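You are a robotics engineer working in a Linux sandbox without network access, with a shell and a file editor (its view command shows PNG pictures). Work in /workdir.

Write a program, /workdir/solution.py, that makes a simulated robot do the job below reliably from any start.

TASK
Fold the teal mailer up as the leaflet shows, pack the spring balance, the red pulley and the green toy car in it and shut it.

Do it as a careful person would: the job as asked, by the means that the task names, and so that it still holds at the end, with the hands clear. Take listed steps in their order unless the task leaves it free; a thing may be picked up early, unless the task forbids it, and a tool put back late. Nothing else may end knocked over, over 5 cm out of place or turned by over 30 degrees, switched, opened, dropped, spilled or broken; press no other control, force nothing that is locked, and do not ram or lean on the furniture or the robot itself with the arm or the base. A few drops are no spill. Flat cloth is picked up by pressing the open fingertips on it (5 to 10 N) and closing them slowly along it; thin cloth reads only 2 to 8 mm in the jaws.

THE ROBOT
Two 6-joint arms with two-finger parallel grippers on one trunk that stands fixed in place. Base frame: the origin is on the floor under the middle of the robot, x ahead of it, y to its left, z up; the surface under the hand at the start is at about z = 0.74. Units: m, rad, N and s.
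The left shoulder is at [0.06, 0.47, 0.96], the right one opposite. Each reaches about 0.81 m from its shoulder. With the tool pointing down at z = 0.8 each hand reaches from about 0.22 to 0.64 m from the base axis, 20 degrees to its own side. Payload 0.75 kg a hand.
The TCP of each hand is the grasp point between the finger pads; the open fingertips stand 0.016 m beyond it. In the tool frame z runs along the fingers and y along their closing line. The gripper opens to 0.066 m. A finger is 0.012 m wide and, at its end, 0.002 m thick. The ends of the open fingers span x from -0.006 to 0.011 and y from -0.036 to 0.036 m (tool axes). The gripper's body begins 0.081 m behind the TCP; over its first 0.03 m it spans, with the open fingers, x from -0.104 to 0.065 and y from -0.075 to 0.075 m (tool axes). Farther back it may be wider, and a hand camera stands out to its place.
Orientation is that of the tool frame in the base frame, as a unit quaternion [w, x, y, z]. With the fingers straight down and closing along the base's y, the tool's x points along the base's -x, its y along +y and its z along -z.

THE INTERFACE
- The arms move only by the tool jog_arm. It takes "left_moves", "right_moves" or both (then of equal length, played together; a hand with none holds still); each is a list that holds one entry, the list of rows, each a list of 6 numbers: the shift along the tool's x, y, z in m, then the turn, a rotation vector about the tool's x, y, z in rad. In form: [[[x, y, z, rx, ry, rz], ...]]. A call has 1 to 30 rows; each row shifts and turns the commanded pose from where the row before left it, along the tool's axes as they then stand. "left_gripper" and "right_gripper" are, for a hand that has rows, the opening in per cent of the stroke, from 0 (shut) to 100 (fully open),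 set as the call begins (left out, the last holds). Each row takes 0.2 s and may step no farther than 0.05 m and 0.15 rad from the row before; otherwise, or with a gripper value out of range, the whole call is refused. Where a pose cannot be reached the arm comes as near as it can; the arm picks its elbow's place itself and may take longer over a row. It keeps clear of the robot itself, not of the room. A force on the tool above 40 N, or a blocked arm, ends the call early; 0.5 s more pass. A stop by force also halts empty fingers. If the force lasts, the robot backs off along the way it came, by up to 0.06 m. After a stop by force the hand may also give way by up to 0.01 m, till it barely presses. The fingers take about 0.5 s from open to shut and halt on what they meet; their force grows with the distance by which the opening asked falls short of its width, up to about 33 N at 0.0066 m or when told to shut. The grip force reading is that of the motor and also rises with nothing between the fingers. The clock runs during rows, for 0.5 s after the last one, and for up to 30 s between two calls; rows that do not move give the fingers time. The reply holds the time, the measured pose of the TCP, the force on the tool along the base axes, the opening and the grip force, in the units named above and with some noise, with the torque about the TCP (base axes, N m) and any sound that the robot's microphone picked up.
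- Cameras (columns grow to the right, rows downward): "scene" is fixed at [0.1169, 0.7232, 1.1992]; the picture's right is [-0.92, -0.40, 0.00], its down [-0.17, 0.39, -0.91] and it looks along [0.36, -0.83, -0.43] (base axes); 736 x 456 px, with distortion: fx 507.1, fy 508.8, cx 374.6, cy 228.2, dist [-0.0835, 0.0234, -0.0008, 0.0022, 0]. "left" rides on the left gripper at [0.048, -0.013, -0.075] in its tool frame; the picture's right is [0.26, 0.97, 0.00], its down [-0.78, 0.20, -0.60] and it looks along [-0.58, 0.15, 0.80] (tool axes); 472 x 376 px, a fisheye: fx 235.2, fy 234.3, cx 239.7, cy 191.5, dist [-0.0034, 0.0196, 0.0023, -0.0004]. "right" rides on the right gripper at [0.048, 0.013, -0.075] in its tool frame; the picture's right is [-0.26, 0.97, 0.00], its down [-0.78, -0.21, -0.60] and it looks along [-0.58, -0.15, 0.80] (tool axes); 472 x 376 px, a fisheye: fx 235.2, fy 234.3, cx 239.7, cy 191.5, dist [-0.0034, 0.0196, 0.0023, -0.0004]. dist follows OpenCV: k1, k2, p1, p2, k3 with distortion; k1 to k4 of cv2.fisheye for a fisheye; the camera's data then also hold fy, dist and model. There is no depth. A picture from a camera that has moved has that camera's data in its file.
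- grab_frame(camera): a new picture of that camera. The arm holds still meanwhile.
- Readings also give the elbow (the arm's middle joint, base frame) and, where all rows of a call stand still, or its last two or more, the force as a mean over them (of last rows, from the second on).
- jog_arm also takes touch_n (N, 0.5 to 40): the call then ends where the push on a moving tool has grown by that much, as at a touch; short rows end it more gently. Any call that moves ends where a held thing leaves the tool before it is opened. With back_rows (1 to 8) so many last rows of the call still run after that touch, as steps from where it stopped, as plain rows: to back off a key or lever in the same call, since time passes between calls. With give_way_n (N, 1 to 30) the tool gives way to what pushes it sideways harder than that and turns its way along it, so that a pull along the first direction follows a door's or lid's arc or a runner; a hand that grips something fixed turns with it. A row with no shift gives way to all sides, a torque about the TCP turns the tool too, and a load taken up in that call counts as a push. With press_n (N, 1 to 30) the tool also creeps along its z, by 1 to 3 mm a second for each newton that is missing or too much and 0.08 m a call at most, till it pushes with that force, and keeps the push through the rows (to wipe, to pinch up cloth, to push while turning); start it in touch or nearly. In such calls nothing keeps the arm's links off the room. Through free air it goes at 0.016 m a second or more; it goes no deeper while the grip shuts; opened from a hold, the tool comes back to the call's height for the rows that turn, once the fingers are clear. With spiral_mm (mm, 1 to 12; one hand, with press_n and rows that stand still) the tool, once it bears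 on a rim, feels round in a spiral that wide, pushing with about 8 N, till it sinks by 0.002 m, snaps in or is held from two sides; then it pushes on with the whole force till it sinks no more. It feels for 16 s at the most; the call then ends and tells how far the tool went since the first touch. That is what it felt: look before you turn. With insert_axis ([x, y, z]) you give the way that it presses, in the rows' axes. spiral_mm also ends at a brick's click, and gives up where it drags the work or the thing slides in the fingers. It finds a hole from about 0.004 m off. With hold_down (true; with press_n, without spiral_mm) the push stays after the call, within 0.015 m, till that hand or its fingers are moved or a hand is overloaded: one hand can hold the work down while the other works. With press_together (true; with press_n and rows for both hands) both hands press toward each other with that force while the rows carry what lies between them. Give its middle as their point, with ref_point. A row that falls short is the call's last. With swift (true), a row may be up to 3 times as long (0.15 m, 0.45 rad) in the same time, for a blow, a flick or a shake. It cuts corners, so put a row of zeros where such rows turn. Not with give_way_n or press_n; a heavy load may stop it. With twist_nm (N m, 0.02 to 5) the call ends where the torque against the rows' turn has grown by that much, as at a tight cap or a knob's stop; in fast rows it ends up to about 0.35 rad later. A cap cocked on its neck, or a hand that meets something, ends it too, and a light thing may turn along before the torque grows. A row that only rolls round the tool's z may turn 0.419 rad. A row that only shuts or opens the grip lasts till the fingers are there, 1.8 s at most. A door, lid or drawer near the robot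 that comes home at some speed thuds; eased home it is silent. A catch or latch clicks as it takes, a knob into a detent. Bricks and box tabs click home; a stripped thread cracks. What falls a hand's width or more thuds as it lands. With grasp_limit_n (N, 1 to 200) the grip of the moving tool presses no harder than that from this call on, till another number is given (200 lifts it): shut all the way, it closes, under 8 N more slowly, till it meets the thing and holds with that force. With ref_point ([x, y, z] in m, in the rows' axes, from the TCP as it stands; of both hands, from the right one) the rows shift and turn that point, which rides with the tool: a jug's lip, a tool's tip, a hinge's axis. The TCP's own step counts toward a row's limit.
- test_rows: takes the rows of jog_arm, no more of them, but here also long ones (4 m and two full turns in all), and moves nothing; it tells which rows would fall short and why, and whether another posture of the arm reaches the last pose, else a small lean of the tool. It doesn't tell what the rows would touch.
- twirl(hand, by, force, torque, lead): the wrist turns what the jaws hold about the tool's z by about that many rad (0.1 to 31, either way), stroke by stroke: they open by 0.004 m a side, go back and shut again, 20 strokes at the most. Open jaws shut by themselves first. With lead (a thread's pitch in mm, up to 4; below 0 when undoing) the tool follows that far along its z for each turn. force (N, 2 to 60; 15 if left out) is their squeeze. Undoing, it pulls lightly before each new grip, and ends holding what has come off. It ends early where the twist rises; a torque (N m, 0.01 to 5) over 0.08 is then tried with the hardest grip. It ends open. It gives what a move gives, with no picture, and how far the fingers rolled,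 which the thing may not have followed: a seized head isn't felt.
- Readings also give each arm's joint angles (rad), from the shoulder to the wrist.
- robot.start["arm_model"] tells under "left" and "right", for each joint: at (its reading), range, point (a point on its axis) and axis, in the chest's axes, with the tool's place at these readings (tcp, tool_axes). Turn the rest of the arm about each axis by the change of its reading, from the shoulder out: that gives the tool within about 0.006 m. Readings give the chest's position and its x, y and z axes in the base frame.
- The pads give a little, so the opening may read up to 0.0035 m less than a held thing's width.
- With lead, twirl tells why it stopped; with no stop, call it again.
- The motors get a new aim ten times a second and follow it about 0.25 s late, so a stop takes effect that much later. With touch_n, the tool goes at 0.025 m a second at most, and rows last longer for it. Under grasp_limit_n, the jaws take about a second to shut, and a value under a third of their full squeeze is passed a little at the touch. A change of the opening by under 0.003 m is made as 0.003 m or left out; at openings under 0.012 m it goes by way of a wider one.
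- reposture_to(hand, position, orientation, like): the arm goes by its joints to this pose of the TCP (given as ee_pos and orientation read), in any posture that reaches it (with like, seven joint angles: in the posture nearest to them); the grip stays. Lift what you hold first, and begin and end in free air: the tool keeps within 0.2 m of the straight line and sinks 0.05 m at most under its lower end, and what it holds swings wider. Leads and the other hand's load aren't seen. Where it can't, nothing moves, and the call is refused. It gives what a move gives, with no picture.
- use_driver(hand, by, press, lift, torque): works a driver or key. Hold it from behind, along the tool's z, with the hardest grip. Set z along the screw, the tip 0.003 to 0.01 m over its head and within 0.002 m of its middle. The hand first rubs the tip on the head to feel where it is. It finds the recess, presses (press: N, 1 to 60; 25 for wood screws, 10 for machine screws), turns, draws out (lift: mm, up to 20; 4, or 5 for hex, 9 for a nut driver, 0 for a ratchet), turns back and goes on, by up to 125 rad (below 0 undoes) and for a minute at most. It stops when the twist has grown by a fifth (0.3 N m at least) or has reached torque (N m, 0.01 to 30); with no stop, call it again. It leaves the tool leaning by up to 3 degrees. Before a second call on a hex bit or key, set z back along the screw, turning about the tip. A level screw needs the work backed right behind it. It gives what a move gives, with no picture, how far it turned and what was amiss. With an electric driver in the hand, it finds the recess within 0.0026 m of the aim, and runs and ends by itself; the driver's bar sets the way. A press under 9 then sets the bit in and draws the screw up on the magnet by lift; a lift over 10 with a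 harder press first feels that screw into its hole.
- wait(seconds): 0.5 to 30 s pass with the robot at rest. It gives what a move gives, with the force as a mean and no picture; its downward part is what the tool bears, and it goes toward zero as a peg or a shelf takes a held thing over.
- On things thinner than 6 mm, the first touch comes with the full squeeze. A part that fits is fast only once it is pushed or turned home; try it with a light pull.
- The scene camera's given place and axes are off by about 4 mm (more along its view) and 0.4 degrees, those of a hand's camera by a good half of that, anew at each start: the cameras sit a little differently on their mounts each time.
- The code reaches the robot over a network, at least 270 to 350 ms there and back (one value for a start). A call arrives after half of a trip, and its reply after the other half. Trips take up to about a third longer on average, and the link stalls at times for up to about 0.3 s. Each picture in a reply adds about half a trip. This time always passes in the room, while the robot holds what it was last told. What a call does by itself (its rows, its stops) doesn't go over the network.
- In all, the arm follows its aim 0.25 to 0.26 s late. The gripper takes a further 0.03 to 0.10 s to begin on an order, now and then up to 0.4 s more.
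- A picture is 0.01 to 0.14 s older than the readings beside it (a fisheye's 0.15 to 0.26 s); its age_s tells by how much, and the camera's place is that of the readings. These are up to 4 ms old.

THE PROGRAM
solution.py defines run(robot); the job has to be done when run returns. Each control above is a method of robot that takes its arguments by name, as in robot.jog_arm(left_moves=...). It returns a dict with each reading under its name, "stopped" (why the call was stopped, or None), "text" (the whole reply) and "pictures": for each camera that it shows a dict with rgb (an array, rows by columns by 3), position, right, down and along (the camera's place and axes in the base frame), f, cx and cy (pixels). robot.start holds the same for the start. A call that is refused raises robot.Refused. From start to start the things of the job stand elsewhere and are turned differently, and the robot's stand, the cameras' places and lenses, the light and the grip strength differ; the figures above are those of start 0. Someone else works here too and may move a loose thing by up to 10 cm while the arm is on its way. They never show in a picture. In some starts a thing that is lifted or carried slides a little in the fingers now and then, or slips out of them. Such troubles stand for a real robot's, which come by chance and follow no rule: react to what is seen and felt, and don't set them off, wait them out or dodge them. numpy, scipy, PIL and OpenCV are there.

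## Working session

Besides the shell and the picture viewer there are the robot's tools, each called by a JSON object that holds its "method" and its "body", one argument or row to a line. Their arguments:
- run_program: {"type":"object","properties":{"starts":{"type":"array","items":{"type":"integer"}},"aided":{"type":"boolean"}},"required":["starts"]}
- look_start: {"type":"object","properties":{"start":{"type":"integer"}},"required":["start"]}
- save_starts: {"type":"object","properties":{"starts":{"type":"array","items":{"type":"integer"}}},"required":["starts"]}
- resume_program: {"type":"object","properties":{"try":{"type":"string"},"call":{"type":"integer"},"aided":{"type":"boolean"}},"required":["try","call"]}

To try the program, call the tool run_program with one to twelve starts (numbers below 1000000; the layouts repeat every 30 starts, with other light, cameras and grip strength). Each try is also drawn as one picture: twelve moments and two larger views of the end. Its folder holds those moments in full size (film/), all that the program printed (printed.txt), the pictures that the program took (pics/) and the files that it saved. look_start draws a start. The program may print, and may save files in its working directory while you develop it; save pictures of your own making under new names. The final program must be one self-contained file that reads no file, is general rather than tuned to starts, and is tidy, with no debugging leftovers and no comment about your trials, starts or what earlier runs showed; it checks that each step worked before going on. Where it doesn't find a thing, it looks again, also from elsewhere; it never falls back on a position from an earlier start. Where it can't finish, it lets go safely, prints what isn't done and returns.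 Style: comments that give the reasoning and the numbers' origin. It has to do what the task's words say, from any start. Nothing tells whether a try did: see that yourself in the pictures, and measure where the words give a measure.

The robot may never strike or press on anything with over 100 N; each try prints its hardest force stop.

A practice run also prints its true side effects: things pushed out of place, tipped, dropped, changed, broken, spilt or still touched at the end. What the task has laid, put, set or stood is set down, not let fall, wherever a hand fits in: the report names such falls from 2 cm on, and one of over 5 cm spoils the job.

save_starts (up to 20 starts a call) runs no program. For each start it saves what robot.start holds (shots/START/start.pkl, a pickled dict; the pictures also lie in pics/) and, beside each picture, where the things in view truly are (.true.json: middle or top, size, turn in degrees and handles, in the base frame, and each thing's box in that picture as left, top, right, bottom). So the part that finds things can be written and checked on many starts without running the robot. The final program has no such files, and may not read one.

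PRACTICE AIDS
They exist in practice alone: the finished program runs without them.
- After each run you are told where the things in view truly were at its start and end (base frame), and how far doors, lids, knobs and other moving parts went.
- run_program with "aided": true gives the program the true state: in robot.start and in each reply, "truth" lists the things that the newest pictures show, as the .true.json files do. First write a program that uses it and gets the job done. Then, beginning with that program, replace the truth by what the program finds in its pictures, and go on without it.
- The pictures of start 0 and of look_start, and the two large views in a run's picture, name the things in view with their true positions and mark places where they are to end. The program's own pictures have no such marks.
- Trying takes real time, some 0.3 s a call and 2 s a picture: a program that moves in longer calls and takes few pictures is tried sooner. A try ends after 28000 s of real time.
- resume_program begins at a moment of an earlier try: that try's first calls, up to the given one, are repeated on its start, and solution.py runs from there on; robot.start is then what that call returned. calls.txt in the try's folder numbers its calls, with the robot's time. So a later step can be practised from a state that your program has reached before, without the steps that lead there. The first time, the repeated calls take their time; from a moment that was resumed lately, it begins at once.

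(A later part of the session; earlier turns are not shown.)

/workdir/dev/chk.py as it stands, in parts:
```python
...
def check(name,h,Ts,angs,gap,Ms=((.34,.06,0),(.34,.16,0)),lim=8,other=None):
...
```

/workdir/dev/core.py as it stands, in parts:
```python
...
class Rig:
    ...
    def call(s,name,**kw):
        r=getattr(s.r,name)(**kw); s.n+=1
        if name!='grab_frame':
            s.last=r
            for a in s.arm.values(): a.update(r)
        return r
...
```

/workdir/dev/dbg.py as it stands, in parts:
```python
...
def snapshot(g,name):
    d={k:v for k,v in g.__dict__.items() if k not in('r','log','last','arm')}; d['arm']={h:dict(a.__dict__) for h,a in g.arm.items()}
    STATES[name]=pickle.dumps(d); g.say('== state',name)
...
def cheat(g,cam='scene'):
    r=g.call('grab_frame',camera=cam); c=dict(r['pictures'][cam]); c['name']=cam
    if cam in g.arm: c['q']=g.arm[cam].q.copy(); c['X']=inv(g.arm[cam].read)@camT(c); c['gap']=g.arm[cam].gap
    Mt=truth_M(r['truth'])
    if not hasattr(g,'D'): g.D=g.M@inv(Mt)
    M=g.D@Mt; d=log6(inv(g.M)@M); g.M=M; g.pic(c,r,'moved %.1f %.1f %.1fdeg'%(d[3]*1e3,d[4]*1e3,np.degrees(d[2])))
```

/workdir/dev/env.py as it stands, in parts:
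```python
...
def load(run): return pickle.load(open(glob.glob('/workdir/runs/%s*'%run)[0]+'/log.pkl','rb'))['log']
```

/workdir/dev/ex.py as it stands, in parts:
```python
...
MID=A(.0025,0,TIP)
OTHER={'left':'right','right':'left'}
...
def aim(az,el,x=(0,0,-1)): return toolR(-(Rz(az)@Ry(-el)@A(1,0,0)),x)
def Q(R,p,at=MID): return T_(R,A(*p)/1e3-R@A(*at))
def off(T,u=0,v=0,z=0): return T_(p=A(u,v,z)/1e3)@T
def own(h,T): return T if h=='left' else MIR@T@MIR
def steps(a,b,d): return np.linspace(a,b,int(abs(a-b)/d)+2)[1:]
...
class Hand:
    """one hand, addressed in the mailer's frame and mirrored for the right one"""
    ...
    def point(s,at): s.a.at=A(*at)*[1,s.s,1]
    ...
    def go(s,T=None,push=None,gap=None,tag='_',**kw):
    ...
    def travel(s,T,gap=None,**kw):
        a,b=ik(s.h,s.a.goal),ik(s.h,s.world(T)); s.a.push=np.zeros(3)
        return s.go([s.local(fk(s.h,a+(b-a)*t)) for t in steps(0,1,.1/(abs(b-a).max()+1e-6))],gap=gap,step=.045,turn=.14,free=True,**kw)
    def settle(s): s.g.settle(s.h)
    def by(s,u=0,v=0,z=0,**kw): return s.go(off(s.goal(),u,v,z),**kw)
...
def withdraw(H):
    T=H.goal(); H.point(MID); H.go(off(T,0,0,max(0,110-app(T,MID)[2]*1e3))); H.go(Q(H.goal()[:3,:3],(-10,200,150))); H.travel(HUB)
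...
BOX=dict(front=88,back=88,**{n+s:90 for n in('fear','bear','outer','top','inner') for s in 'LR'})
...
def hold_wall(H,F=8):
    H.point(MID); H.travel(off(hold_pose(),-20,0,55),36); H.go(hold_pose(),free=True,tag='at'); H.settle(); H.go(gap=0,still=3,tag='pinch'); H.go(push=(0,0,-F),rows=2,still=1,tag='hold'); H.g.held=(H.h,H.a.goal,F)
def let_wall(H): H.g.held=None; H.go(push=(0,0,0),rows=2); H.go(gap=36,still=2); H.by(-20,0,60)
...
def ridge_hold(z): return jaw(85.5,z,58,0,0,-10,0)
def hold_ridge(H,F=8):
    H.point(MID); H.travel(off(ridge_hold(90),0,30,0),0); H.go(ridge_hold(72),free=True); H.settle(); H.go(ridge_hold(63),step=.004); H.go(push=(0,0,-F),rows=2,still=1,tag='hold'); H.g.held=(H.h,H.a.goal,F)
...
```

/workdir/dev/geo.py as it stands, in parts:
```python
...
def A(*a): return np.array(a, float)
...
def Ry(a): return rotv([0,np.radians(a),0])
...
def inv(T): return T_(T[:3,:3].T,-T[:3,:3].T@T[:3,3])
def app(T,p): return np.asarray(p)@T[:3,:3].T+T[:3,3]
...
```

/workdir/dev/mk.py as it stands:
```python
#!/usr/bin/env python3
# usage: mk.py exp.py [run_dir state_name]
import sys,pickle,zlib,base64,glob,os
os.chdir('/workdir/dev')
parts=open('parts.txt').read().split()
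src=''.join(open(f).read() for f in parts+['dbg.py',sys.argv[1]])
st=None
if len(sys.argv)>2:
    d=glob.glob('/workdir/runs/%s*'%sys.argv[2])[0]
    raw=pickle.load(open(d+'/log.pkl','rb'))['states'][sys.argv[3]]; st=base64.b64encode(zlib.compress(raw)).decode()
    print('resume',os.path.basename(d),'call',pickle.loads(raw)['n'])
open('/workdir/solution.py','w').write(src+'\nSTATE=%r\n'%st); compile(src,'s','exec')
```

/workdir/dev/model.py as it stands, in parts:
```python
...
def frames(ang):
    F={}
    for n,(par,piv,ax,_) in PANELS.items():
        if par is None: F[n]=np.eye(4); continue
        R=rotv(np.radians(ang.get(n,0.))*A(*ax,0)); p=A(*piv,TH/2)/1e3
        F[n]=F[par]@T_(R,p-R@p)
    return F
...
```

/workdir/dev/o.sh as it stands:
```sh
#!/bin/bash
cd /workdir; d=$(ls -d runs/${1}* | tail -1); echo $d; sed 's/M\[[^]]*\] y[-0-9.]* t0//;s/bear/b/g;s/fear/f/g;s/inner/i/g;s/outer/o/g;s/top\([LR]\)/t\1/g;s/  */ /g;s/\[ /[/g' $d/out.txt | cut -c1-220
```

View /workdir/runs/044_start23/film.png

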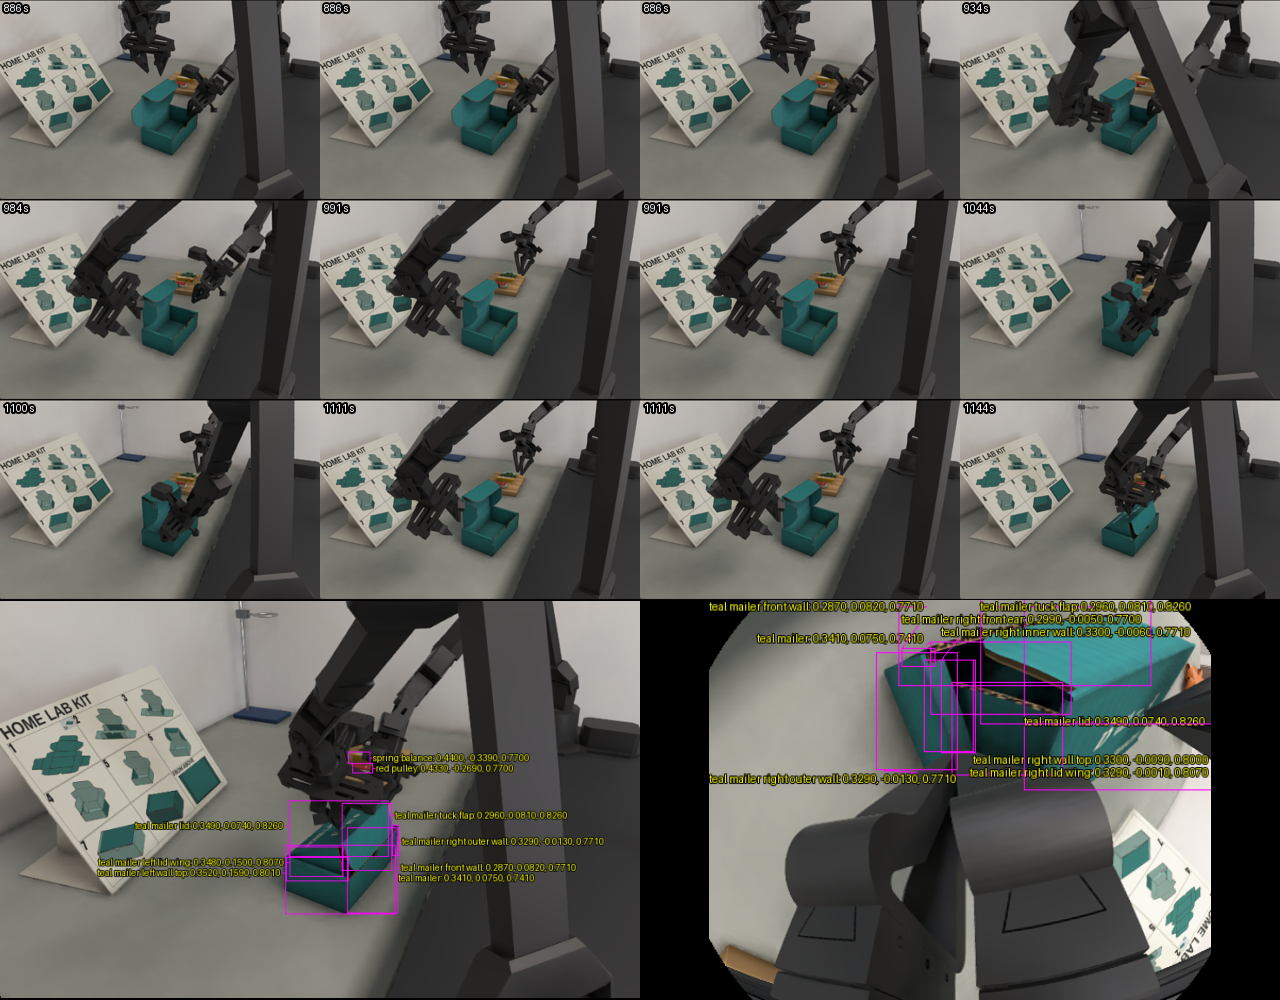

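```bash
cd /workdir/dev && cat >> ex.py <<'E'

def lid_points(L,t,a=72,s=28):
    F=frames(dict(back=90,lid=L,tuck=t)); return app(F['lid'],A(113+a,0,0)/1e3)*1e3,app(F['tuck'],A(217.7+s,0,0)/1e3)*1e3
def lid_jaw(p,beta,gap,v=12,lean=20):
    """the rear fingertip at p; the tool's top leans to the front by beta"""
    R=Ry(-beta)@aim(90,90-lean,(0,1,0)); return Q(R,p+A(0,v,0)-gap/2*(Ry(-beta)@A(1,0,0)))
def lid_grip(L,t):
    p,q=lid_points(L,t); d=p-q; return p,np.degrees(np.arctan2(d[2],d[0])),np.linalg.norm(d)
def close_lid2(H,L0=-15,t=120):
    H.point(MID); P=lambda L,gap=64:lid_jaw(lid_points(L,0)[0],np.interp(L,(-45,0,52),(-35,-15,lid_grip(52,t)[1])),gap)
    H.travel(off(P(L0),0,0,70),64); H.go(P(L0),free=True); H.settle()
    for a,b in((L0,20),(20,40),(40,52)): H.go([P(L) for L in steps(a,b,5)],push=(-1,0,-1),tag='lid%d'%b)
    gap=lid_grip(52,t)[2]; H.go(P(52,gap+12),gap=gap+12,rows=3); H.go(P(52,gap),gap=gap,rows=3,still=1,tag='vee')
    for L in(58,64,70): H.go(lid_jaw(*lid_grip(L,t)),rows=2,tag='in%d'%L)
    H.go(lid_jaw(lid_points(72,0)[0],15,46),gap=46,rows=3,tag='open')
    for L,b in((78,5),(84,-3),(90,-8)): H.go(lid_jaw(lid_points(L,0)[0],b,46),rows=2,tag='lid%d'%L)
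E
cat > a.py <<'E'
exec(open('/workdir/dev/chk.py').read())
exec(open('/workdir/dev/ex.py').read())
for h,n in(('left','L'),):
  Ms=((.345,.06,0),(.345,-.06,0))
  m=lambda Ts:[own(h,T) for T in Ts]
  ho=(own(OTHER[h],ridge_hold(63)),0)
  P=lambda L,gap=64:lid_jaw(lid_points(L,0)[0],np.interp(L,(-45,0,52),(-35,-15,lid_grip(52,120)[1])),gap)
  S=[-60,-45,-15,0,20,40,52]; print(lid_grip(52,120),lid_grip(70,120))
  for tk in(104,72): check('lid',h,m([P(a) for a in S]),[dict(BOX,lid=a,tuck=tk,wingL=92,wingR=92) for a in S],64,Ms,12,ho)
  S=[52,60,70]
  check('vee',h,m([lid_jaw(*lid_grip(a,120)) for a in S]),[dict(BOX,lid=a,tuck=120,wingL=92,wingR=92) for a in S],32,Ms,12,ho)
  S=((72,15),(78,5),(84,-3),(90,-8))
  check('end',h,m([lid_jaw(lid_points(L,0)[0],b,46) for L,b in S]),[dict(BOX,lid=a,tuck=100,wingL=92,wingR=92) for a,_ in S],46,Ms,12,ho)
E
python3 a.py
cat > e2.py <<'E'
VERB=True
def main(g):
    L,R=Hand(g,'left'),Hand(g,'right')
    hold_ridge(R); close_lid2(L); snapshot(g,'down')
    for F in(3,6,10): L.go(push=(0,0,-F),rows=2,still=1,tag='press%d'%F)
    L.go(push=(0,0,0),rows=2); L.by(z=6,step=.003,tag='up');  L.by(z=6,step=.003,tag='up'); L.by(z=100,step=.01,tag='up'); cheat(g)
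E
python3 mk.py e2.py 044 wings
```

```text
(array([ -1.81,   0.  , 106.01]), np.float64(14.957510480244862), np.float64(33.19854252868862)) (array([-13.14,   0.  ,  86.53]), np.float64(32.9575104802448), np.float64(33.19854252868864))
lid: tip+/lid 0@0 fing+/lid 0@0 fing+/tuck 0@0 tip-/tuck 10@4 fing-/tuck 12@3
   y0.06 elbow 0.59..1.94 q3 -0.1..0.6 q4 0.45..1.76 roll -1.0..-0.5
   y-0.06 unreachable
lid: tip+/lid 0@0 fing+/lid 0@0 fing+/tuck 0@0 rail/tuck 12@0 fish/tuck 10@0 fing-/tuck 0@5 tip-/tuck 0@6
   y0.06 elbow 0.59..1.94 q3 -0.1..0.6 q4 0.45..1.76 roll -1.0..-0.5
   y-0.06 unreachable
vee: tip+/lid 0@0 fing+/lid 1@0 tip-/tuck 1@0 fing-/tuck 7@0 tip-/front 12@2 fing-/front 12@2
   y0.06 elbow 1.90..2.07 q3 -1.2..-0.0 q4 0.35..0.47 roll -0.6..0.6
   y-0.06 elbow 1.39..1.56 q3 -0.8..-0.1 q4 0.54..0.70 roll -0.4..0.2
end: tip+/lid 0@0 fing+/lid 4@0 tip-/front 9@3 tip-/tuck 9@0
   y0.06 elbow 1.77..1.96 q3 -0.1..0.5 q4 0.39..0.75 roll -1.0..-0.5
   y-0.06 elbow 1.24..1.45 q3 -0.1..0.4 q4 0.63..0.93 roll -0.7..-0.4
resume 044_start23 call 466
```

```bash
cd /workdir/dev && sed -i 's/def lid_jaw(p,beta,gap,v=12,lean=20)/def lid_jaw(p,beta,gap,v=12,lean=5)/' ex.py && python3 a.py | tail -7 && python3 mk.py e2.py 044 wings
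```

```text
   y-0.06 unreachable
vee: tip+/lid 0@0 fing+/lid 3@0 tip-/tuck 2@0 fing-/tuck 8@0 cam/other 7@0
   y0.06 elbow 1.69..1.86 q3 -0.8..-0.3 q4 0.70..0.83 roll -0.4..0.2
   y-0.06 elbow 1.05..1.26 q3 -0.7..-0.2 q4 0.95..1.13 roll -0.3..0.0
end: tip+/lid 0@0 fing+/lid 7@0 tip-/front 10@3 tip-/tuck 10@0 cam/other -9@2
   y0.06 elbow 1.54..1.75 q3 -0.3..0.2 q4 0.76..1.03 roll -0.7..-0.3
   y-0.06 elbow 0.84..1.13 q3 -0.2..0.2 q4 1.06..1.34 roll -0.5..-0.3
resume 044_start23 call 466
```

{"method": "resume_program", "body": {
  "try": "runs/044_start23",
  "call": 466,
  "aided": true
}}

```text
start 23: the program ran to its end; ended at 1158 s after 30 calls; force stops 0; side effects: kit box right roll is still touched; picture: runs/045_start23/film.png
truly, at the start (base frame, m): teal mailer middle [0.343, 0.072, 0.741], turned -95.0 degrees; spring balance middle [0.44, -0.339, 0.77], turned 4.0 degrees; teal mailer inside top [0.347, 0.071, 0.743], turned -95.0 degrees; red pulley middle [0.433, -0.269, 0.77], turned 4.0 degrees; green toy car middle [0.442, -0.409, 0.774], turned 4.0 degrees; green car rear left wheel middle [0.419, -0.4, 0.768], turned to 0.0 degrees (shut 0.0, open 360.0); goods board middle [0.437, -0.339, 0.754], turned 4.0 degrees; green car front left wheel middle [0.465, -0.397, 0.768], turned to 0.0 degrees (shut 0.0, open 360.0); teal mailer back wall middle [0.426, 0.064, 0.741], turned to -0.0 degrees (shut 90.0, open 0.0); teal mailer right outer wall middle [0.332, -0.046, 0.741], turned to -0.0 degrees (shut 90.0, open 0.0); teal mailer right back ear middle [0.415, -0.044, 0.741], turned to 0.0 degrees (shut 90.0, open 0.0); teal mailer front wall middle [0.26, 0.079, 0.741], turned to 0.0 degrees (shut 90.0,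 open 0.0); teal mailer right wall top middle [0.329, -0.079, 0.741], turned to 0.0 degrees (shut 90.0, open 0.0); teal mailer right front ear middle [0.251, -0.029, 0.741], turned to -0.0 degrees (shut 90.0, open 0.0); teal mailer right inner wall middle [0.326, -0.111, 0.741], turned to 0.0 degrees (shut 90.0, open 0.0); teal mailer lid middle [0.508, 0.056, 0.741], turned to -0.0 degrees (shut 90.0, open 0.0)
truly, at the end (base frame, m): teal mailer middle [0.327, 0.076, 0.741], turned -89.0 degrees; spring balance middle [0.44, -0.339, 0.77], turned 4.0 degrees; teal mailer inside top [0.331, 0.077, 0.743], turned -89.0 degrees; red pulley middle [0.433, -0.269, 0.77], turned 4.0 degrees; green toy car middle [0.442, -0.409, 0.774], turned 4.0 degrees; teal mailer right wall top middle [0.329, -0.008, 0.8], turned to 92.4 degrees (shut 90.0, open 0.0); teal mailer right lid wing middle [0.33, 0.0, 0.824], turned to 90.0 degrees (shut 90.0, open 0.0); teal mailer right outer wall middle [0.329, -0.012, 0.771], turned to 90.3 degrees (shut 90.0, open 0.0); teal mailer right inner wall middle [0.329, -0.005, 0.771], turned to 86.9 degrees (shut 90.0, open 0.0); teal mailer right front ear middle [0.298, -0.009, 0.77], turned to 89.8 degrees (shut 90.0, open 0.0); teal mailer tuck flap middle [0.295, 0.076, 0.855], turned to 103.9 degrees (shut 90.0, open 0.0); teal mailer lid middle [0.344, 0.077, 0.839], turned to 42.4 degrees (shut 90.0, open 0.0); teal mailer front wall middle [0.273, 0.076, 0.771], turned to 89.6 degrees (shut 90.0, open 0.0); teal mailer back wall middle [0.381, 0.077, 0.771], turned to 90.9 degrees (shut 90.0, open 0.0); teal mailer left lid wing middle [0.327, 0.152, 0.824], turned to 93.1 degrees (shut 90.0, open 0.0); teal mailer left wall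 top middle [0.326, 0.162, 0.801], turned to 86.7 degrees (shut 90.0, open 0.0)
truly, parts that move: green car rear left wheel turns from 0 (shut) to 360 (open) degrees: 0 at the start, 0 to 0 on the way, 0 at the end; green car front left wheel turns from 0 (shut) to 360 (open) degrees: 0 at the start, 0 to 0 on the way, 0 at the end; teal mailer back wall turns from 90 (shut) to 0 (open) degrees: -0 at the start, -0 to 90.9 on the way, 90.9 at the end; teal mailer right outer wall turns from 90 (shut) to 0 (open) degrees: -0 at the start, -0 to 90.4 on the way, 90.3 at the end; teal mailer right back ear turns from 90 (shut) to 0 (open) degrees: 0 at the start, 0 to 90 on the way, 89.8 at the end; teal mailer front wall turns from 90 (shut) to 0 (open) degrees: 0 at the start, 0 to 89.6 on the way, 89.6 at the end; teal mailer right wall top turns from 90 (shut) to 0 (open) degrees: 0 at the start, 0 to 93.8 on the way, 92.4 at the end; teal mailer right front ear turns from 90 (shut) to 0 (open) degrees: -0 at the start, -0 to 90 on the way, 89.8 at the end
```

```bash
/workdir/dev/o.sh | sed 's/ b[LR]:[0-9-]*//g;s/ f[LR]:[0-9-]*//g;s/ [iot][LR]:[0-9-]*//g' | grep -v 'pinch\|wing45\|back [lr]\| out '
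```

```text
runs/045_start23
472 hold r at[-11.5 -85.6 63.3] e[-1.5 -0.1 0.3] F[-1 0 14] g0.0 back:89 front:90 tuck:104 wingL:93 wingR:90
477 lid20 l at[1.6 10.8 135.1] e[2.8 -1.2 4.5] F[7 -5 1] g64.2 front:90 lid:13 tuck:104 wingL:93 wingR:90
478 lid40 l at[-19.9 12.6 119. ] e[2.9 0.6 6.9] F[6 -4 2] g64.2 front:90 lid:26 tuck:104 wingL:93 wingR:90
479 lid52 l at[-28.6 12.4 101.9] e[4.1 0.4 4.1] F[5 -3 2] g64.2 front:90 lid:39 tuck:104 wingL:93 wingR:90
481 vee l at[-18. 12. 103.] e[-0.2 -0. 1.3] F[-2 4 3] g32.8 front:90 lid:38 tuck:144 wingL:93 wingR:90
482 in58 l at[-17.9 10.5 98.9] e[3.9 -1.5 4.9] F[4 -2 0] g33.0 front:90 lid:40 tuck:145 wingL:93 wingR:90
483 in64 l at[-23.8 8.5 89.1] e[1.1 -3.5 3.2] F[2 0 5] g33.3 front:90 lid:51 tuck:145 wingL:93 wingR:90
484 in70 l at[-26.8 7.5 82.3] e[0.3 -4.5 4.7] F[1 -1 5] g33.3 front:90 lid:58 tuck:144 wingL:93 wingR:90
485 open l at[-34. 9.2 82.3] e[2.2 -2.8 4.1] F[0 1 2] g45.0 front:90 lid:59 tuck:128 wingL:93 wingR:90
486 lid78 l at[-37. 9.3 82.7] e[2. -2.7 7.8] F[-4 6 10] g46.2 front:90 lid:63 tuck:127 wingL:93 wingR:90
487 lid84 l at[-37. 9.3 84.4] e[3.4 -2.7 13.7] F[-8 9 19] g49.4 front:90 lid:66 tuck:122 wingL:93 wingR:90
488 lid90 l at[-34.9 9.8 86.1] e[5.9 -2.2 20.9] F[-11 13 25] g50.6 front:90 lid:69 tuck:126 wingL:93 wingR:90
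488 == state down
489 press3 l at[-33.5 9.8 86. ] e[7.2 -2.2 20.8] F[-11 13 28] g50.6 front:90 lid:70 tuck:126 wingL:93 wingR:90
490 press6 l at[-33.5 9.8 84.5] e[7.3 -2.2 19.3] F[-11 12 30] g51.0 front:90 lid:72 tuck:127 wingL:93 wingR:90
491 press10 l at[-33.4 9.8 84. ] e[7.4 -2.2 18.8] F[-12 12 31] g51.0 front:90 lid:73 tuck:127 wingL:93 wingR:90
493 up l at[-34.8 8.5 85.4] e[6. -3.5 14.2] F[-5 3 8] g50.9 front:90 lid:69 tuck:127 wingL:93 wingR:90
494 up l at[-36.2 8.2 86.3] e[4.6 -3.8 9.1] F[0 0 4] g50.6 front:90 lid:67 tuck:127 wingL:93 wingR:90
495 up l at[-40. 11.3 177.7] e[0.8 -0.7 0.5] F[1 -1 -3] g46.1 back:91 front:90 lid:42 tuck:104 wingL:93 wingR:90
496 pic scene moved -14.8 0.2 9.1deg back:91 front:90 lid:42 tuck:104 wingL:93 wingR:90
```

```bash
cd /workdir/dev && python3 - <<'E'
s=open('ex.py').read()
i=s.index("def close_lid2")
s=s[:i]+'''def close_lid2(H,O,L0=-15,t=118):
    H.point(MID); P=lambda L,gap=64,a=72:lid_jaw(lid_points(L,0,a)[0],np.interp(L,(-45,0,52),(-35,-15,lid_grip(52,t)[1])),gap,v=0)
    H.travel(off(P(L0,64,88),0,0,70),64); H.go(P(L0,64,88),free=True); H.settle()
    H.go([P(L,64,88) for L in steps(L0,25,5)],push=(-1,0,-1),tag='lid25')
    let_wall(O); withdraw(O); cheat(H.g)
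    for a,b in((25,40),(40,52)): H.go([P(L,64,np.interp(L,(25,52),(88,72))) for L in steps(a,b,5)],push=(-1,0,-2),tag='lid%d'%b)
    gap=lid_grip(52,t)[2]; H.go(P(52,gap+12),gap=gap+12,rows=3); H.go(P(52,gap),gap=gap,rows=3,still=1,tag='vee')
    for L in(58,64,70): H.go(lid_jaw(*lid_grip(L,t),v=0),rows=2,tag='in%d'%L)
    H.go(lid_jaw(lid_points(72,0)[0],10,56,v=0),gap=56,rows=3,tag='open')
    for L,b in((78,0),(84,-8),(90,-12)): H.go(lid_jaw(lid_points(L,0)[0],b,56,v=0),rows=2,tag='lid%d'%L)
'''
open('ex.py','w').write(s)
E
cat > e2.py <<'E'
VERB=True
def main(g):
    L,R=Hand(g,'left'),Hand(g,'right')
    hold_wall(R,5); close_lid2(L,R); snapshot(g,'down'); cheat(g)
    for F in(3,6,10): L.go(push=(0,0,-F),rows=2,still=1,tag='press%d'%F)
    g.call('wait',seconds=30); L.go(tag='dwelt')
    L.go(push=(0,0,0),rows=2); L.by(z=6,step=.003,tag='up');  L.by(z=6,step=.003,tag='up'); L.by(z=100,step=.01,tag='up'); cheat(g)
E
python3 mk.py e2.py 044 wings
```

```text
resume 044_start23 call 466
```

{"method": "resume_program", "body": {
  "try": "runs/044_start23",
  "call": 466,
  "aided": true
}}

```text
start 23: the program ran to its end; ended at 1128 s after 8 calls; force stops 0; side effects: kit box right side is still touched; kit box right inner is still touched; picture: runs/046_start23/film.png
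truly, at the start (base frame, m): teal mailer middle [0.343, 0.072, 0.741], turned -95.0 degrees; spring balance middle [0.44, -0.339, 0.77], turned 4.0 degrees; teal mailer inside top [0.347, 0.071, 0.743], turned -95.0 degrees; red pulley middle [0.433, -0.269, 0.77], turned 4.0 degrees; green toy car middle [0.442, -0.409, 0.774], turned 4.0 degrees; green car rear left wheel middle [0.419, -0.4, 0.768], turned to 0.0 degrees (shut 0.0, open 360.0); goods board middle [0.437, -0.339, 0.754], turned 4.0 degrees; green car front left wheel middle [0.465, -0.397, 0.768], turned to 0.0 degrees (shut 0.0, open 360.0); teal mailer back wall middle [0.426, 0.064, 0.741], turned to -0.0 degrees (shut 90.0, open 0.0); teal mailer right outer wall middle [0.332, -0.046, 0.741], turned to -0.0 degrees (shut 90.0, open 0.0); teal mailer right back ear middle [0.415, -0.044, 0.741], turned to 0.0 degrees (shut 90.0, open 0.0); teal mailer front wall middle [0.26, 0.079, 0.741], turned to 0.0 degrees (shut 90.0, open 0.0); teal mailer right wall top middle [0.329, -0.079, 0.741], turned to 0.0 degrees (shut 90.0, open 0.0); teal mailer right front ear middle [0.251, -0.029, 0.741], turned to -0.0 degrees (shut 90.0, open 0.0); teal mailer right inner wall middle [0.326, -0.111, 0.741], turned to 0.0 degrees (shut 90.0, open 0.0); teal mailer lid middle [0.508, 0.056, 0.741], turned to -0.0 degrees (shut 90.0, open 0.0)
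truly, at the end (base frame, m): teal mailer middle [0.342, 0.073, 0.742], turned -99.0 degrees; spring balance middle [0.44, -0.339, 0.77], turned 4.0 degrees; teal mailer inside top [0.346, 0.073, 0.743], turned -99.0 degrees; red pulley middle [0.433, -0.269, 0.77], turned 4.0 degrees; green toy car middle [0.442, -0.409, 0.774], turned 4.0 degrees; teal mailer right wall top middle [0.329, -0.011, 0.8], turned to 92.2 degrees (shut 90.0, open 0.0); teal mailer right front ear middle [0.299, -0.006, 0.77], turned to 89.5 degrees (shut 90.0, open 0.0); teal mailer right inner wall middle [0.33, -0.008, 0.771], turned to 88.2 degrees (shut 90.0, open 0.0); teal mailer right outer wall middle [0.329, -0.014, 0.771], turned to 89.6 degrees (shut 90.0, open 0.0); teal mailer right back ear middle [0.36, -0.016, 0.77], turned to 89.5 degrees (shut 90.0, open 0.0); teal mailer tuck flap middle [0.374, 0.068, 0.899], turned to 104.1 degrees (shut 90.0, open 0.0); teal mailer right lid wing middle [0.365, -0.008, 0.854], turned to 90.0 degrees (shut 90.0, open 0.0); teal mailer front wall middle [0.289, 0.081, 0.771], turned to 89.6 degrees (shut 90.0, open 0.0); teal mailer lid middle [0.398, 0.065, 0.853], turned to -0.7 degrees (shut 90.0, open 0.0); teal mailer back wall middle [0.396, 0.065, 0.771], turned to 89.3 degrees (shut 90.0, open 0.0); teal mailer left lid wing middle [0.388, 0.143, 0.854], turned to 93.1 degrees (shut 90.0, open 0.0)
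truly, parts that move: green car rear left wheel turns from 0 (shut) to 360 (open) degrees: 0 at the start, 0 to 0 on the way, 0 at the end; green car front left wheel turns from 0 (shut) to 360 (open) degrees: 0 at the start, 0 to 0 on the way, 0 at the end; teal mailer back wall turns from 90 (shut) to 0 (open) degrees: -0 at the start, -0 to 89.3 on the way, 89.3 at the end; teal mailer right outer wall turns from 90 (shut) to 0 (open) degrees: -0 at the start, -0 to 89.6 on the way, 89.6 at the end; teal mailer right back ear turns from 90 (shut) to 0 (open) degrees: 0 at the start, 0 to 89.5 on the way, 89.5 at the end; teal mailer front wall turns from 90 (shut) to 0 (open) degrees: 0 at the start, 0 to 89.6 on the way, 89.6 at the end; teal mailer right wall top turns from 90 (shut) to 0 (open) degrees: 0 at the start, 0 to 92.4 on the way, 92.2 at the end; teal mailer right front ear turns from 90 (shut) to 0 (open) degrees: -0 at the start, -0 to 89.5 on the way, 89.5 at the end
261, in move
    ok=s.send(C,**kw); s.note(tag,G)
  File "solution.py", line 246, in send
    if cut and STRICT and 'left the tool' not in(r['stopped'] or ''): raise RuntimeError('cut')
                                                                      ^^^^^^^^^^^^^^^^^^^^^^^^^
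RuntimeError: cut
```

```bash
/workdir/dev/o.sh | sed 's/ b[LR]:[0-9-]*//g;s/ f[LR]:[0-9-]*//g;s/ [iot][LR]:[0-9-]*//g' | grep -v 'pinch\|wing45\|back [lr]\| out '
```

```text
runs/046_start23
468 at r at[-19.5 -85.6 46.9] e[0.5 -0.8 0.9] F[0 1 1] g36.0 back:89 front:90 tuck:104 wingL:93 wingR:90
472 hold r at[-20.2 -83.9 46.3] e[-0.2 0.9 0.3] F[0 5 13] g8.6 back:89 front:90 tuck:104 wingL:93 wingR:90
Traceback (most recent call last):
 File "solution.py", line 565, in run
 try: main(g)
 ~~~~^^^
 File "solution.py", line 583, in main
 hold_wall(R,5); close_lid2(L,R); snapshot(g,'down'); cheat(g)
 ~~~~~~~~~~^^^^^
 File "solution.py", line 524, in close_lid2
 H.travel(off(P(L0,64,88),0,0,70),64); H.go(P(L0,64,88),free=True); H.settle()
 ~~~~^^^^^^^^^^^^^^^^^^^^^^^
 File "solution.py", line 348, in go
 ok=s.g.move(**{s.h:Ts},tag=tag,**kw)
 File "solution.py", line 261, in move
 ok=s.send(C,**kw); s.note(tag,G)
 File "solution.py", line 246, in send
 if cut and STRICT and 'left the tool' not in(r['stopped'] or ''): raise RuntimeError('cut')
 ^^^^^^^^^^^^^^^^^^^^^^^^^
RuntimeError: cut
```

```bash
cd /workdir; tail -4 runs/046_start23/calls.txt | cut -c1-600; ls runs/046_start23; cat runs/046_start23/out.txt | head -5 | cut -c1-300
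```

```text
471 1120.1 s jog_arm
472 1121.5 s jog_arm
473 1126.2 s jog_arm
474 1127.3 s jog_arm
calls.txt
film
film.png
log.pkl
out.txt
pics
printed.txt
solution.py
468 at r at[-19.5 -85.6  46.9] e[ 0.5 -0.8  0.9] F[0 1 1] g36.0 M[.342, .074, .741] y-8.0 t0 back:89 bearR:90 fearR:90 front:90 innerR:87 outerR:90 topR:92 tuck:104 wingL:93 wingR:90
471 pinch r at[-19.9 -83.9  46.5] e[0.1 0.9 0.5] F[-1 -6  2] g8.6 M[.343, .073, .742] y-9.0 t0 back:89 bearR:90 fearR:90 front:90 innerR:88 outerR:90 topR:92 tuck:104 wingL:93 wingR:90
472 hold r at[-20.2 -83.9  46.3] e[-0.2  0.9  0.3] F[ 0  5 13] g8.6 M[.343, .073, .742] y-9.0 t0 back:89 bearR:90 fearR:90 front:90 innerR:88 outerR:90 topR:92 tuck:104 wingL:93 wingR:90
474    ! left hand out of reach, approached as far as the arm can: row 1 (row 1: joint 3, 5 at its end (1 is at the shoulder); short by 0.005 m and 0.017 rad)
Traceback (most recent call last):
```

```bash
cd /workdir/dev && python3 - <<'E'
s=open('ex.py').read()
s=s.replace("P=lambda L,gap=64,a=72:lid_jaw(lid_points(L,0,a)[0],np.interp(L,(-45,0,52),(-35,-15,lid_grip(52,t)[1])),gap,v=0)","P=lambda L,gap=64,a=72:lid_jaw(lid_points(L,0,a)[0] if L>0 else lid_points(L,0,106)[0]-A(0,0,18),np.interp(L,(0,52),(0,lid_grip(52,t)[1])),gap,v=0,lean=10)")
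s=s.replace("H.travel(off(P(L0,64,88),0,0,70),64)","H.travel(off(P(L0,64,88),0,0,45),64)")
open('ex.py','w').write(s)
E
python3 mk.py e2.py 044 wings
```

```text
resume 044_start23 call 466
```

{"method": "resume_program", "body": {
  "try": "runs/044_start23",
  "call": 466,
  "aided": true
}}

```text
start 23: the program ran to its end; ended at 1206 s after 40 calls; force stops 0; side effects: kit box is still touched; kit box lid is still touched; picture: runs/047_start23/film.png
truly, at the start (base frame, m): teal mailer middle [0.343, 0.072, 0.741], turned -95.0 degrees; spring balance middle [0.44, -0.339, 0.77], turned 4.0 degrees; teal mailer inside top [0.347, 0.071, 0.743], turned -95.0 degrees; red pulley middle [0.433, -0.269, 0.77], turned 4.0 degrees; green toy car middle [0.442, -0.409, 0.774], turned 4.0 degrees; green car rear left wheel middle [0.419, -0.4, 0.768], turned to 0.0 degrees (shut 0.0, open 360.0); goods board middle [0.437, -0.339, 0.754], turned 4.0 degrees; green car front left wheel middle [0.465, -0.397, 0.768], turned to 0.0 degrees (shut 0.0, open 360.0); teal mailer back wall middle [0.426, 0.064, 0.741], turned to -0.0 degrees (shut 90.0, open 0.0); teal mailer right outer wall middle [0.332, -0.046, 0.741], turned to -0.0 degrees (shut 90.0, open 0.0); teal mailer right back ear middle [0.415, -0.044, 0.741], turned to 0.0 degrees (shut 90.0, open 0.0); teal mailer front wall middle [0.26, 0.079, 0.741], turned to 0.0 degrees (shut 90.0, open 0.0); teal mailer right wall top middle [0.329, -0.079, 0.741], turned to 0.0 degrees (shut 90.0, open 0.0); teal mailer right front ear middle [0.251, -0.029, 0.741], turned to -0.0 degrees (shut 90.0, open 0.0); teal mailer right inner wall middle [0.326, -0.111, 0.741], turned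 to 0.0 degrees (shut 90.0, open 0.0); teal mailer lid middle [0.508, 0.056, 0.741], turned to -0.0 degrees (shut 90.0, open 0.0)
truly, at the end (base frame, m): teal mailer middle [0.217, 0.004, 0.826], turned -86.0 degrees; spring balance middle [0.44, -0.339, 0.77], turned 4.0 degrees; teal mailer inside top [0.221, 0.005, 0.826], turned -86.0 degrees; red pulley middle [0.433, -0.269, 0.77], turned 4.0 degrees; green toy car middle [0.442, -0.409, 0.774], turned 4.0 degrees; teal mailer lid middle [0.286, 0.007, 0.925], turned to 6.3 degrees (shut 90.0, open 0.0); teal mailer tuck flap middle [0.265, 0.006, 0.973], turned to 104.3 degrees (shut 90.0, open 0.0); teal mailer left lid wing middle [0.26, 0.082, 0.928], turned to 92.9 degrees (shut 90.0, open 0.0); teal mailer right lid wing middle [0.271, -0.076, 0.926], turned to 76.5 degrees (shut 90.0, open 0.0); teal mailer right wall top middle [0.234, -0.081, 0.882], turned to 90.6 degrees (shut 90.0, open 0.0); teal mailer left wall top middle [0.224, 0.089, 0.885], turned to 86.7 degrees (shut 90.0, open 0.0); teal mailer right back ear middle [0.257, -0.079, 0.846], turned to 89.5 degrees (shut 90.0, open 0.0); teal mailer back wall middle [0.276, 0.008, 0.844], turned to 90.2 degrees (shut 90.0, open 0.0); teal mailer right outer wall middle [0.229, -0.084, 0.854], turned to 89.5 degrees (shut 90.0, open 0.0); teal mailer right inner wall middle [0.228, -0.077, 0.854], turned to 88.7 degrees (shut 90.0, open 0.0); teal mailer left inner wall middle [0.218, 0.086, 0.856], turned to 92.6 degrees (shut 90.0, open 0.0)
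truly, parts that move: green car rear left wheel turns from 0 (shut) to 360 (open) degrees: 0 at the start, 0 to 0 on the way, 0 at the end; green car front left wheel turns from 0 (shut) to 360 (open) degrees: 0 at the start, 0 to 0 on the way, 0 at the end; teal mailer back wall turns from 90 (shut) to 0 (open) degrees: -0 at the start, -0 to 91.3 on the way, 90.2 at the end; teal mailer right outer wall turns from 90 (shut) to 0 (open) degrees: -0 at the start, -0 to 89.6 on the way, 89.5 at the end; teal mailer right back ear turns from 90 (shut) to 0 (open) degrees: 0 at the start, 0 to 89.5 on the way, 89.5 at the end; teal mailer front wall turns from 90 (shut) to 0 (open) degrees: 0 at the start, 0 to 89.9 on the way, 89.9 at the end; teal mailer right wall top turns from 90 (shut) to 0 (open) degrees: 0 at the start, 0 to 92.4 on the way, 90.6 at the end; teal mailer right front ear turns from 90 (shut) to 0 (open) degrees: -0 at the start, -0 to 89.5 on the way, 89.5 at the end
```

```bash
/workdir/dev/o.sh | sed 's/ b[LR]:[0-9-]*//g;s/ f[LR]:[0-9-]*//g;s/ [iot][LR]:[0-9-]*//g' | grep -v 'pinch\|wing45\|back [lr]\| out '
```

```text
runs/047_start23
468 at r at[-19.5 -85.6 46.9] e[0.5 -0.8 0.9] F[0 1 1] g36.0 back:89 front:90 tuck:104 wingL:93 wingR:90
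472 hold r at[-20.2 -83.9 46.3] e[-0.2 0.9 0.3] F[0 5 13] g8.6 back:89 front:90 tuck:104 wingL:93 wingR:90
477 lid25 l at[-12.2 0. 141.2] e[1.4 0. 4.1] F[6 -6 0] g64.2 back:91 front:90 lid:21 tuck:104 wingL:93 wingR:90
484 pic scene moved -32.2 -51.9 10.9deg back:91 lid:5 tuck:85 wingL:93 wingR:77
485 lid40 l at[-30.8 1.6 112.6] e[-3.6 1.6 -3.4] F[1 0 3] g63.7 back:91 front:90 lid:8 tuck:85 wingL:93 wingR:77
486 lid52 l at[-37. 1.2 95.3] e[-4.1 1.2 -2.8] F[1 -1 3] g63.7 back:91 front:90 lid:8 tuck:85 wingL:93 wingR:77
488 vee l at[-20.8 1.7 98. ] e[-2.5 1.7 -3.8] F[-3 5 1] g40.2 back:91 front:90 lid:6 tuck:86 wingL:93 wingR:77
489 in58 l at[-25.7 -3.7 98.2] e[-3.5 -3.7 4.2] F[-1 6 4] g39.8 M[.249, .002, .744] y4.0 t1 back:91 front:90 lid:12 tuck:84 wingL:93 wingR:77
490 in64 l at[-29.9 -5.6 92.4] e[-4.5 -5.6 6.6] F[-1 2 12] g39.4 back:91 front:90 lid:19 tuck:82 wingL:93 wingR:77
491 in70 l at[-32.6 -7.1 88.2] e[-5. -7.1 10.8] F[-3 2 16] g39.4 back:91 front:90 lid:25 tuck:83 wingL:93 wingR:77
492 open l at[-43.6 0.3 76.6] e[-2. 0.3 -2.8] F[-1 4 1] g56.3 back:91 front:90 lid:9 tuck:102 wingL:93 wingR:76
493 lid78 l at[-44.6 -1.4 77.2] e[-0.4 -1.4 0.2] F[-1 6 4] g56.6 M[.232, -.002, .743] y-1.0 t1 back:91 front:90 lid:7 tuck:102 wingL:93 wingR:76
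494 lid84 l at[-40. -3.8 80.9] e[5.2 -3.8 7.4] F[-1 3 10] g57.0 M[.232, -.002, .745] y.0 t4 back:91 front:90 lid:2 tuck:103 wingL:93 wingR:76
495 lid90 l at[-36. -5.2 81.9] e[9.4 -5.2 14.1] F[1 2 16] g57.0 M[.232, -.002, .747] y.0 t6 back:91 front:90 tuck:111 wingL:93 wingR:76
495 == state down
496 pic scene moved -71.6 -25.5 -3.3deg M[.232, -.002, .747] y.0 t6 back:91 front:90 tuck:111 wingL:93 wingR:76
497 press3 l at[33.7 23. 81.7] e[9. -4. 13.8] F[1 -2 19] g56.8 M[.232, -.002, .747] y-1.0 t6 back:91 front:90 tuck:112 wingL:93 wingR:76
498 press6 l at[36.3 22.4 81.2] e[11.6 -4.6 13.4] F[5 -6 23] g57.0 M[.232, -.001, .75] y-1.0 t9 back:91 front:90 lid:5 tuck:113 wingL:93 wingR:76
499 press10 l at[35.3 23. 81.2] e[10.6 -4.1 13.4] F[5 -8 28] g57.0 M[.231, .0, .75] y-2.0 t9 back:90 front:90 lid:5 tuck:114 wingL:93 wingR:76
501 dwelt l at[37. 26.1 79.9] e[12.4 -0.9 12. ] F[4 -3 25] g57.1 M[.229, .002, .755] y-1.0 t14 back:90 front:90 lid:10 tuck:114 wingL:93 wingR:76
503 up l at[29.8 22.5 85.7] e[5.1 -4.5 11.9] F[1 -2 0] g55.8 M[.227, .0, .749] y.0 t8 back:91 front:90 lid:5 tuck:112 wingL:93 wingR:76
504 up l at[28.8 24.7 85.3] e[4.1 -2.3 5.5] F[1 -2 0] g56.3 M[.228, .001, .748] y1.0 t7 back:91 front:90 lid:5 tuck:112 wingL:93 wingR:76
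505 up l at[26. 28.2 181.6] e[1.3 1.2 1.8] F[2 0 -2] g55.7 M[.217, .004, .826] y4.0 t12 back:90 lid:6 tuck:106 wingL:93 wingR:76
506 pic scene moved -15.5 6.1 4.1deg M[.217, .004, .826] y4.0 t12 back:90 lid:6 tuck:104 wingL:93 wingR:76
```

View /workdir/runs/047_start23/film.png

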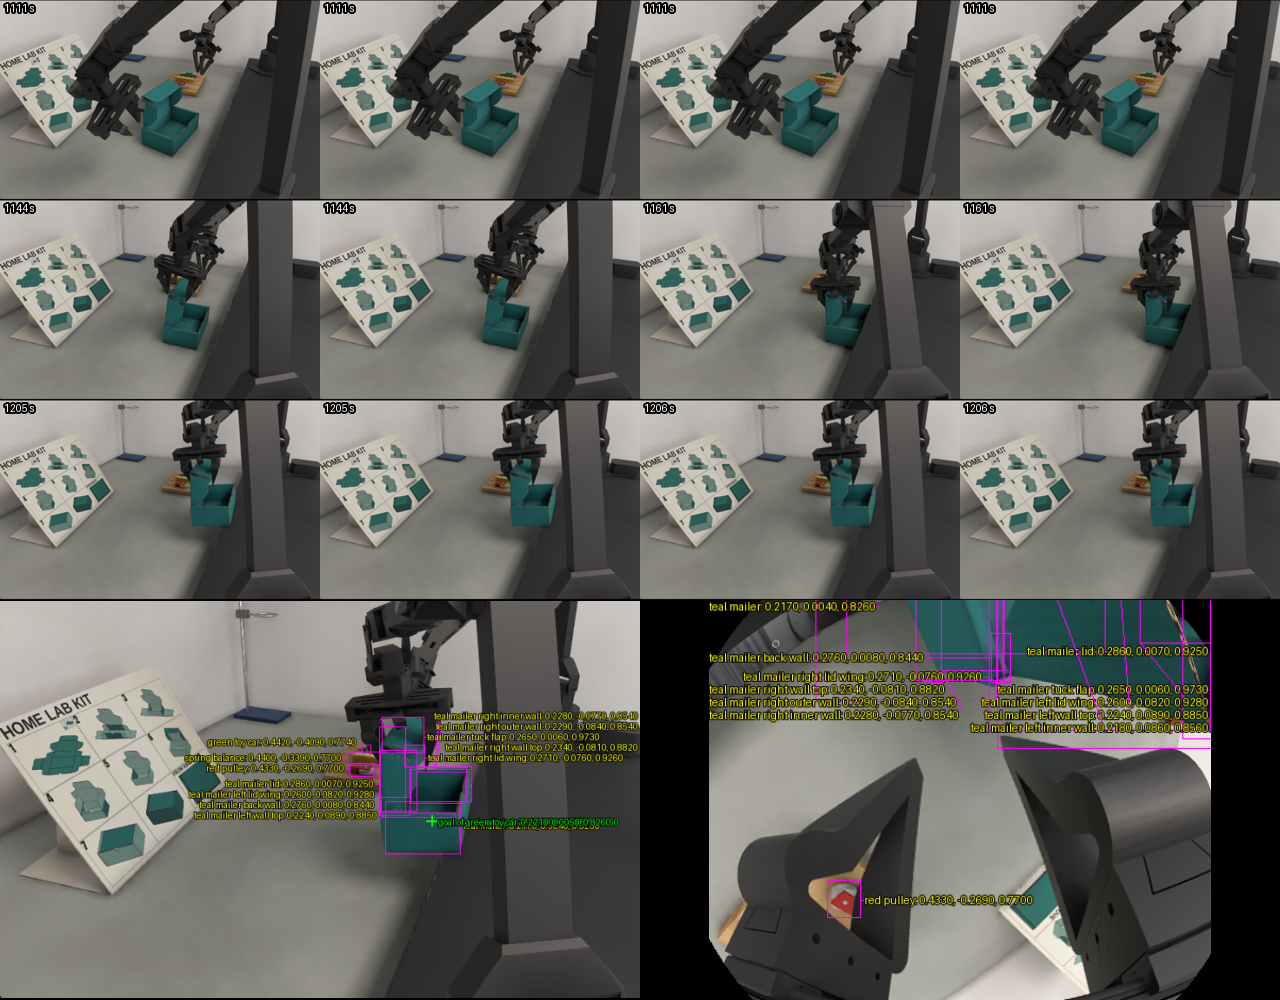

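```bash
cd /workdir/dev && cat > b.py <<'E'
exec(open('/workdir/dev/env.py').read())
exec(open('/workdir/dev/dbg.py').read().split('OUT=[]')[0]); 
for e in load('047'):
    if 'arms' in e and 476<=e['n']<=484:
        t={x['name']:x for x in e['truth']}; m=t.get('teal mailer')
        print(e['n'],e['tag'],e['hands'],m and (m['centre'],m['yaw'],m['tilt']),[(k[12:],v['now']) for k,v in t.items() if k.endswith(('lid','wing','flap'))],app(inv(e['M'])@e['arms']['right']['true'],[0,0,.016])*1e3)
E
python3 b.py
```

```text
476 _settle ['left'] ([0.342, 0.073, 0.741], -99.0, 0) [('tuck flap', 122.3), ('lid', 1.8), ('right lid wing', 90.0), ('left lid wing', 93.1)] [-18.1 -84.   47.7]
477 lid25 ['left'] ([0.341, 0.074, 0.742], -98.0, 0) [('tuck flap', 104.2), ('right lid wing', 90.0), ('lid', 20.8), ('left lid wing', 93.1)] [-18.3 -83.8  47.6]
478 _ ['right'] ([0.338, 0.075, 0.742], -98.0, 0) [('tuck flap', 104.2), ('right lid wing', 90.0), ('lid', 19.5), ('left lid wing', 93.1)] [-20.6 -83.1  48.1]
479 _ ['right'] ([0.305, 0.079, 0.741], -95.0, 0) [('tuck flap', 104.1), ('lid', 6.0), ('right lid wing', 90.0), ('left lid wing', 93.1)] [-17.3 -83.2  44.7]
480 _ ['right'] ([0.297, 0.066, 0.749], -95.0, 4) [('tuck flap', 86.2), ('right lid wing', 90.0), ('lid', 5.5), ('left lid wing', 93.1)] [-31.9 -88.6  99.8]
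481 _ ['right'] ([0.295, 0.065, 0.749], -95.0, 4) [('tuck flap', 85.1), ('right lid wing', 90.0), ('lid', 5.5), ('left lid wing', 93.1)] [-32.5 -89.6 101.9]
482 _ ['right'] ([0.303, 0.027, 0.741], -87.0, 0) [('tuck flap', 84.9), ('left lid wing', 93.0), ('lid', 4.9), ('right lid wing', 76.7)] [  -7.4 -199.9  149.6]
483 _ ['right'] ([0.303, 0.027, 0.741], -87.0, 0) [('tuck flap', 84.9), ('left lid wing', 93.0), ('lid', 4.9), ('right lid wing', 76.7)] [  -8.3 -200.7  150.1]
```

```bash
cd /workdir/dev && cat > b.py <<'E'
exec(open('/workdir/dev/env.py').read())
for run in('044','045'):
  for e in load(run):
    if 'arms' in e and 471<=e['n']<=487:
        t={x['name']:x for x in e['truth']}; m=t.get('teal mailer')
        print(run,e['n'],e['tag'],m and (m['centre'],m['yaw'],m['tilt']),[(k[12:],v['now']) for k,v in t.items() if k.endswith(('lid','flap'))])
E
python3 b.py
```

```text
044 471 _ ([0.342, 0.074, 0.741], -98.0, 0) [('lid', -0.7), ('tuck flap', 104.1)]
044 472 hold ([0.342, 0.074, 0.742], -98.0, 0) [('lid', -0.7), ('tuck flap', 104.1)]
044 473 _ ([0.342, 0.074, 0.742], -98.0, 0) [('tuck flap', 104.1), ('lid', -0.7)]
044 474 _ ([0.342, 0.074, 0.742], -98.0, 0) [('lid', -0.7), ('tuck flap', 104.1)]
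044 475 _settle ([0.342, 0.074, 0.742], -98.0, 0) [('lid', -0.7), ('tuck flap', 104.1)]
044 476 _settle ([0.342, 0.074, 0.741], -98.0, 0) [('lid', -0.7), ('tuck flap', 104.1)]
044 477 lid20 ([0.342, 0.075, 0.742], -98.0, 0) [('tuck flap', 104.1), ('lid', 13.3)]
044 478 lid35 ([0.341, 0.075, 0.741], -98.0, 0) [('tuck flap', 104.1), ('lid', 25.1)]
044 479 lid50 ([0.341, 0.075, 0.741], -97.0, 0) [('lid', 39.9), ('tuck flap', 104.0)]
044 480 lid60 ([0.341, 0.075, 0.741], -97.0, 0) [('lid', 53.3), ('tuck flap', 103.8)]
044 481 lid70 ([0.341, 0.075, 0.741], -97.0, 0) [('lid', 59.7), ('tuck flap', 103.6)]
044 482 lid80 ([0.341, 0.075, 0.741], -97.0, 0) [('lid', 60.2), ('tuck flap', 101.4)]
044 483 lid90 ([0.341, 0.075, 0.741], -97.0, 0) [('lid', 63.0), ('tuck flap', 96.7)]
044 484 press3 ([0.341, 0.075, 0.741], -97.0, 0) [('lid', 62.9), ('tuck flap', 95.5)]
044 485 press6 ([0.341, 0.075, 0.741], -97.0, 0) [('lid', 62.9), ('tuck flap', 95.5)]
045 471 _ ([0.342, 0.074, 0.741], -98.0, 0) [('lid', -0.7), ('tuck flap', 104.1)]
045 472 hold ([0.342, 0.074, 0.742], -98.0, 0) [('lid', -0.7), ('tuck flap', 104.1)]
045 473 _ ([0.342, 0.074, 0.742], -98.0, 0) [('tuck flap', 104.1), ('lid', -0.7)]
045 474 _ ([0.342, 0.074, 0.742], -98.0, 0) [('tuck flap', 110.1), ('lid', 0.3)]
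045 475 _settle ([0.342, 0.074, 0.742], -98.0, 0) [('tuck flap', 105.8), ('lid', 0.4)]
045 476 _settle ([0.342, 0.074, 0.742], -98.0, 0) [('tuck flap', 104.7), ('lid', 0.6)]
045 477 lid20 ([0.339, 0.075, 0.741], -97.0, 0) [('tuck flap', 104.2), ('lid', 12.6)]
045 478 lid40 ([0.333, 0.076, 0.741], -93.0, 0) [('tuck flap', 104.1), ('lid', 26.4)]
045 479 lid52 ([0.333, 0.077, 0.741], -93.0, 0) [('tuck flap', 104.0), ('lid', 38.9)]
045 480 _ ([0.327, 0.078, 0.741], -89.0, 0) [('tuck flap', 126.8), ('lid', 39.9)]
045 481 vee ([0.325, 0.078, 0.741], -88.0, 0) [('tuck flap', 143.9), ('lid', 38.3)]
045 482 in58 ([0.325, 0.078, 0.741], -88.0, 0) [('tuck flap', 145.4), ('lid', 40.3)]
045 483 in64 ([0.325, 0.078, 0.741], -88.0, 0) [('tuck flap', 144.9), ('lid', 50.8)]
045 484 in70 ([0.325, 0.078, 0.741], -88.0, 0) [('tuck flap', 144.5), ('lid', 57.7)]
045 485 open ([0.325, 0.078, 0.741], -88.0, 0) [('tuck flap', 128.1), ('lid', 59.2)]
045 486 lid78 ([0.325, 0.078, 0.741], -88.0, 0) [('tuck flap', 126.9), ('lid', 62.7)]
045 487 lid84 ([0.325, 0.078, 0.741], -88.0, 0) [('tuck flap', 121.9), ('lid', 66.3)]
```

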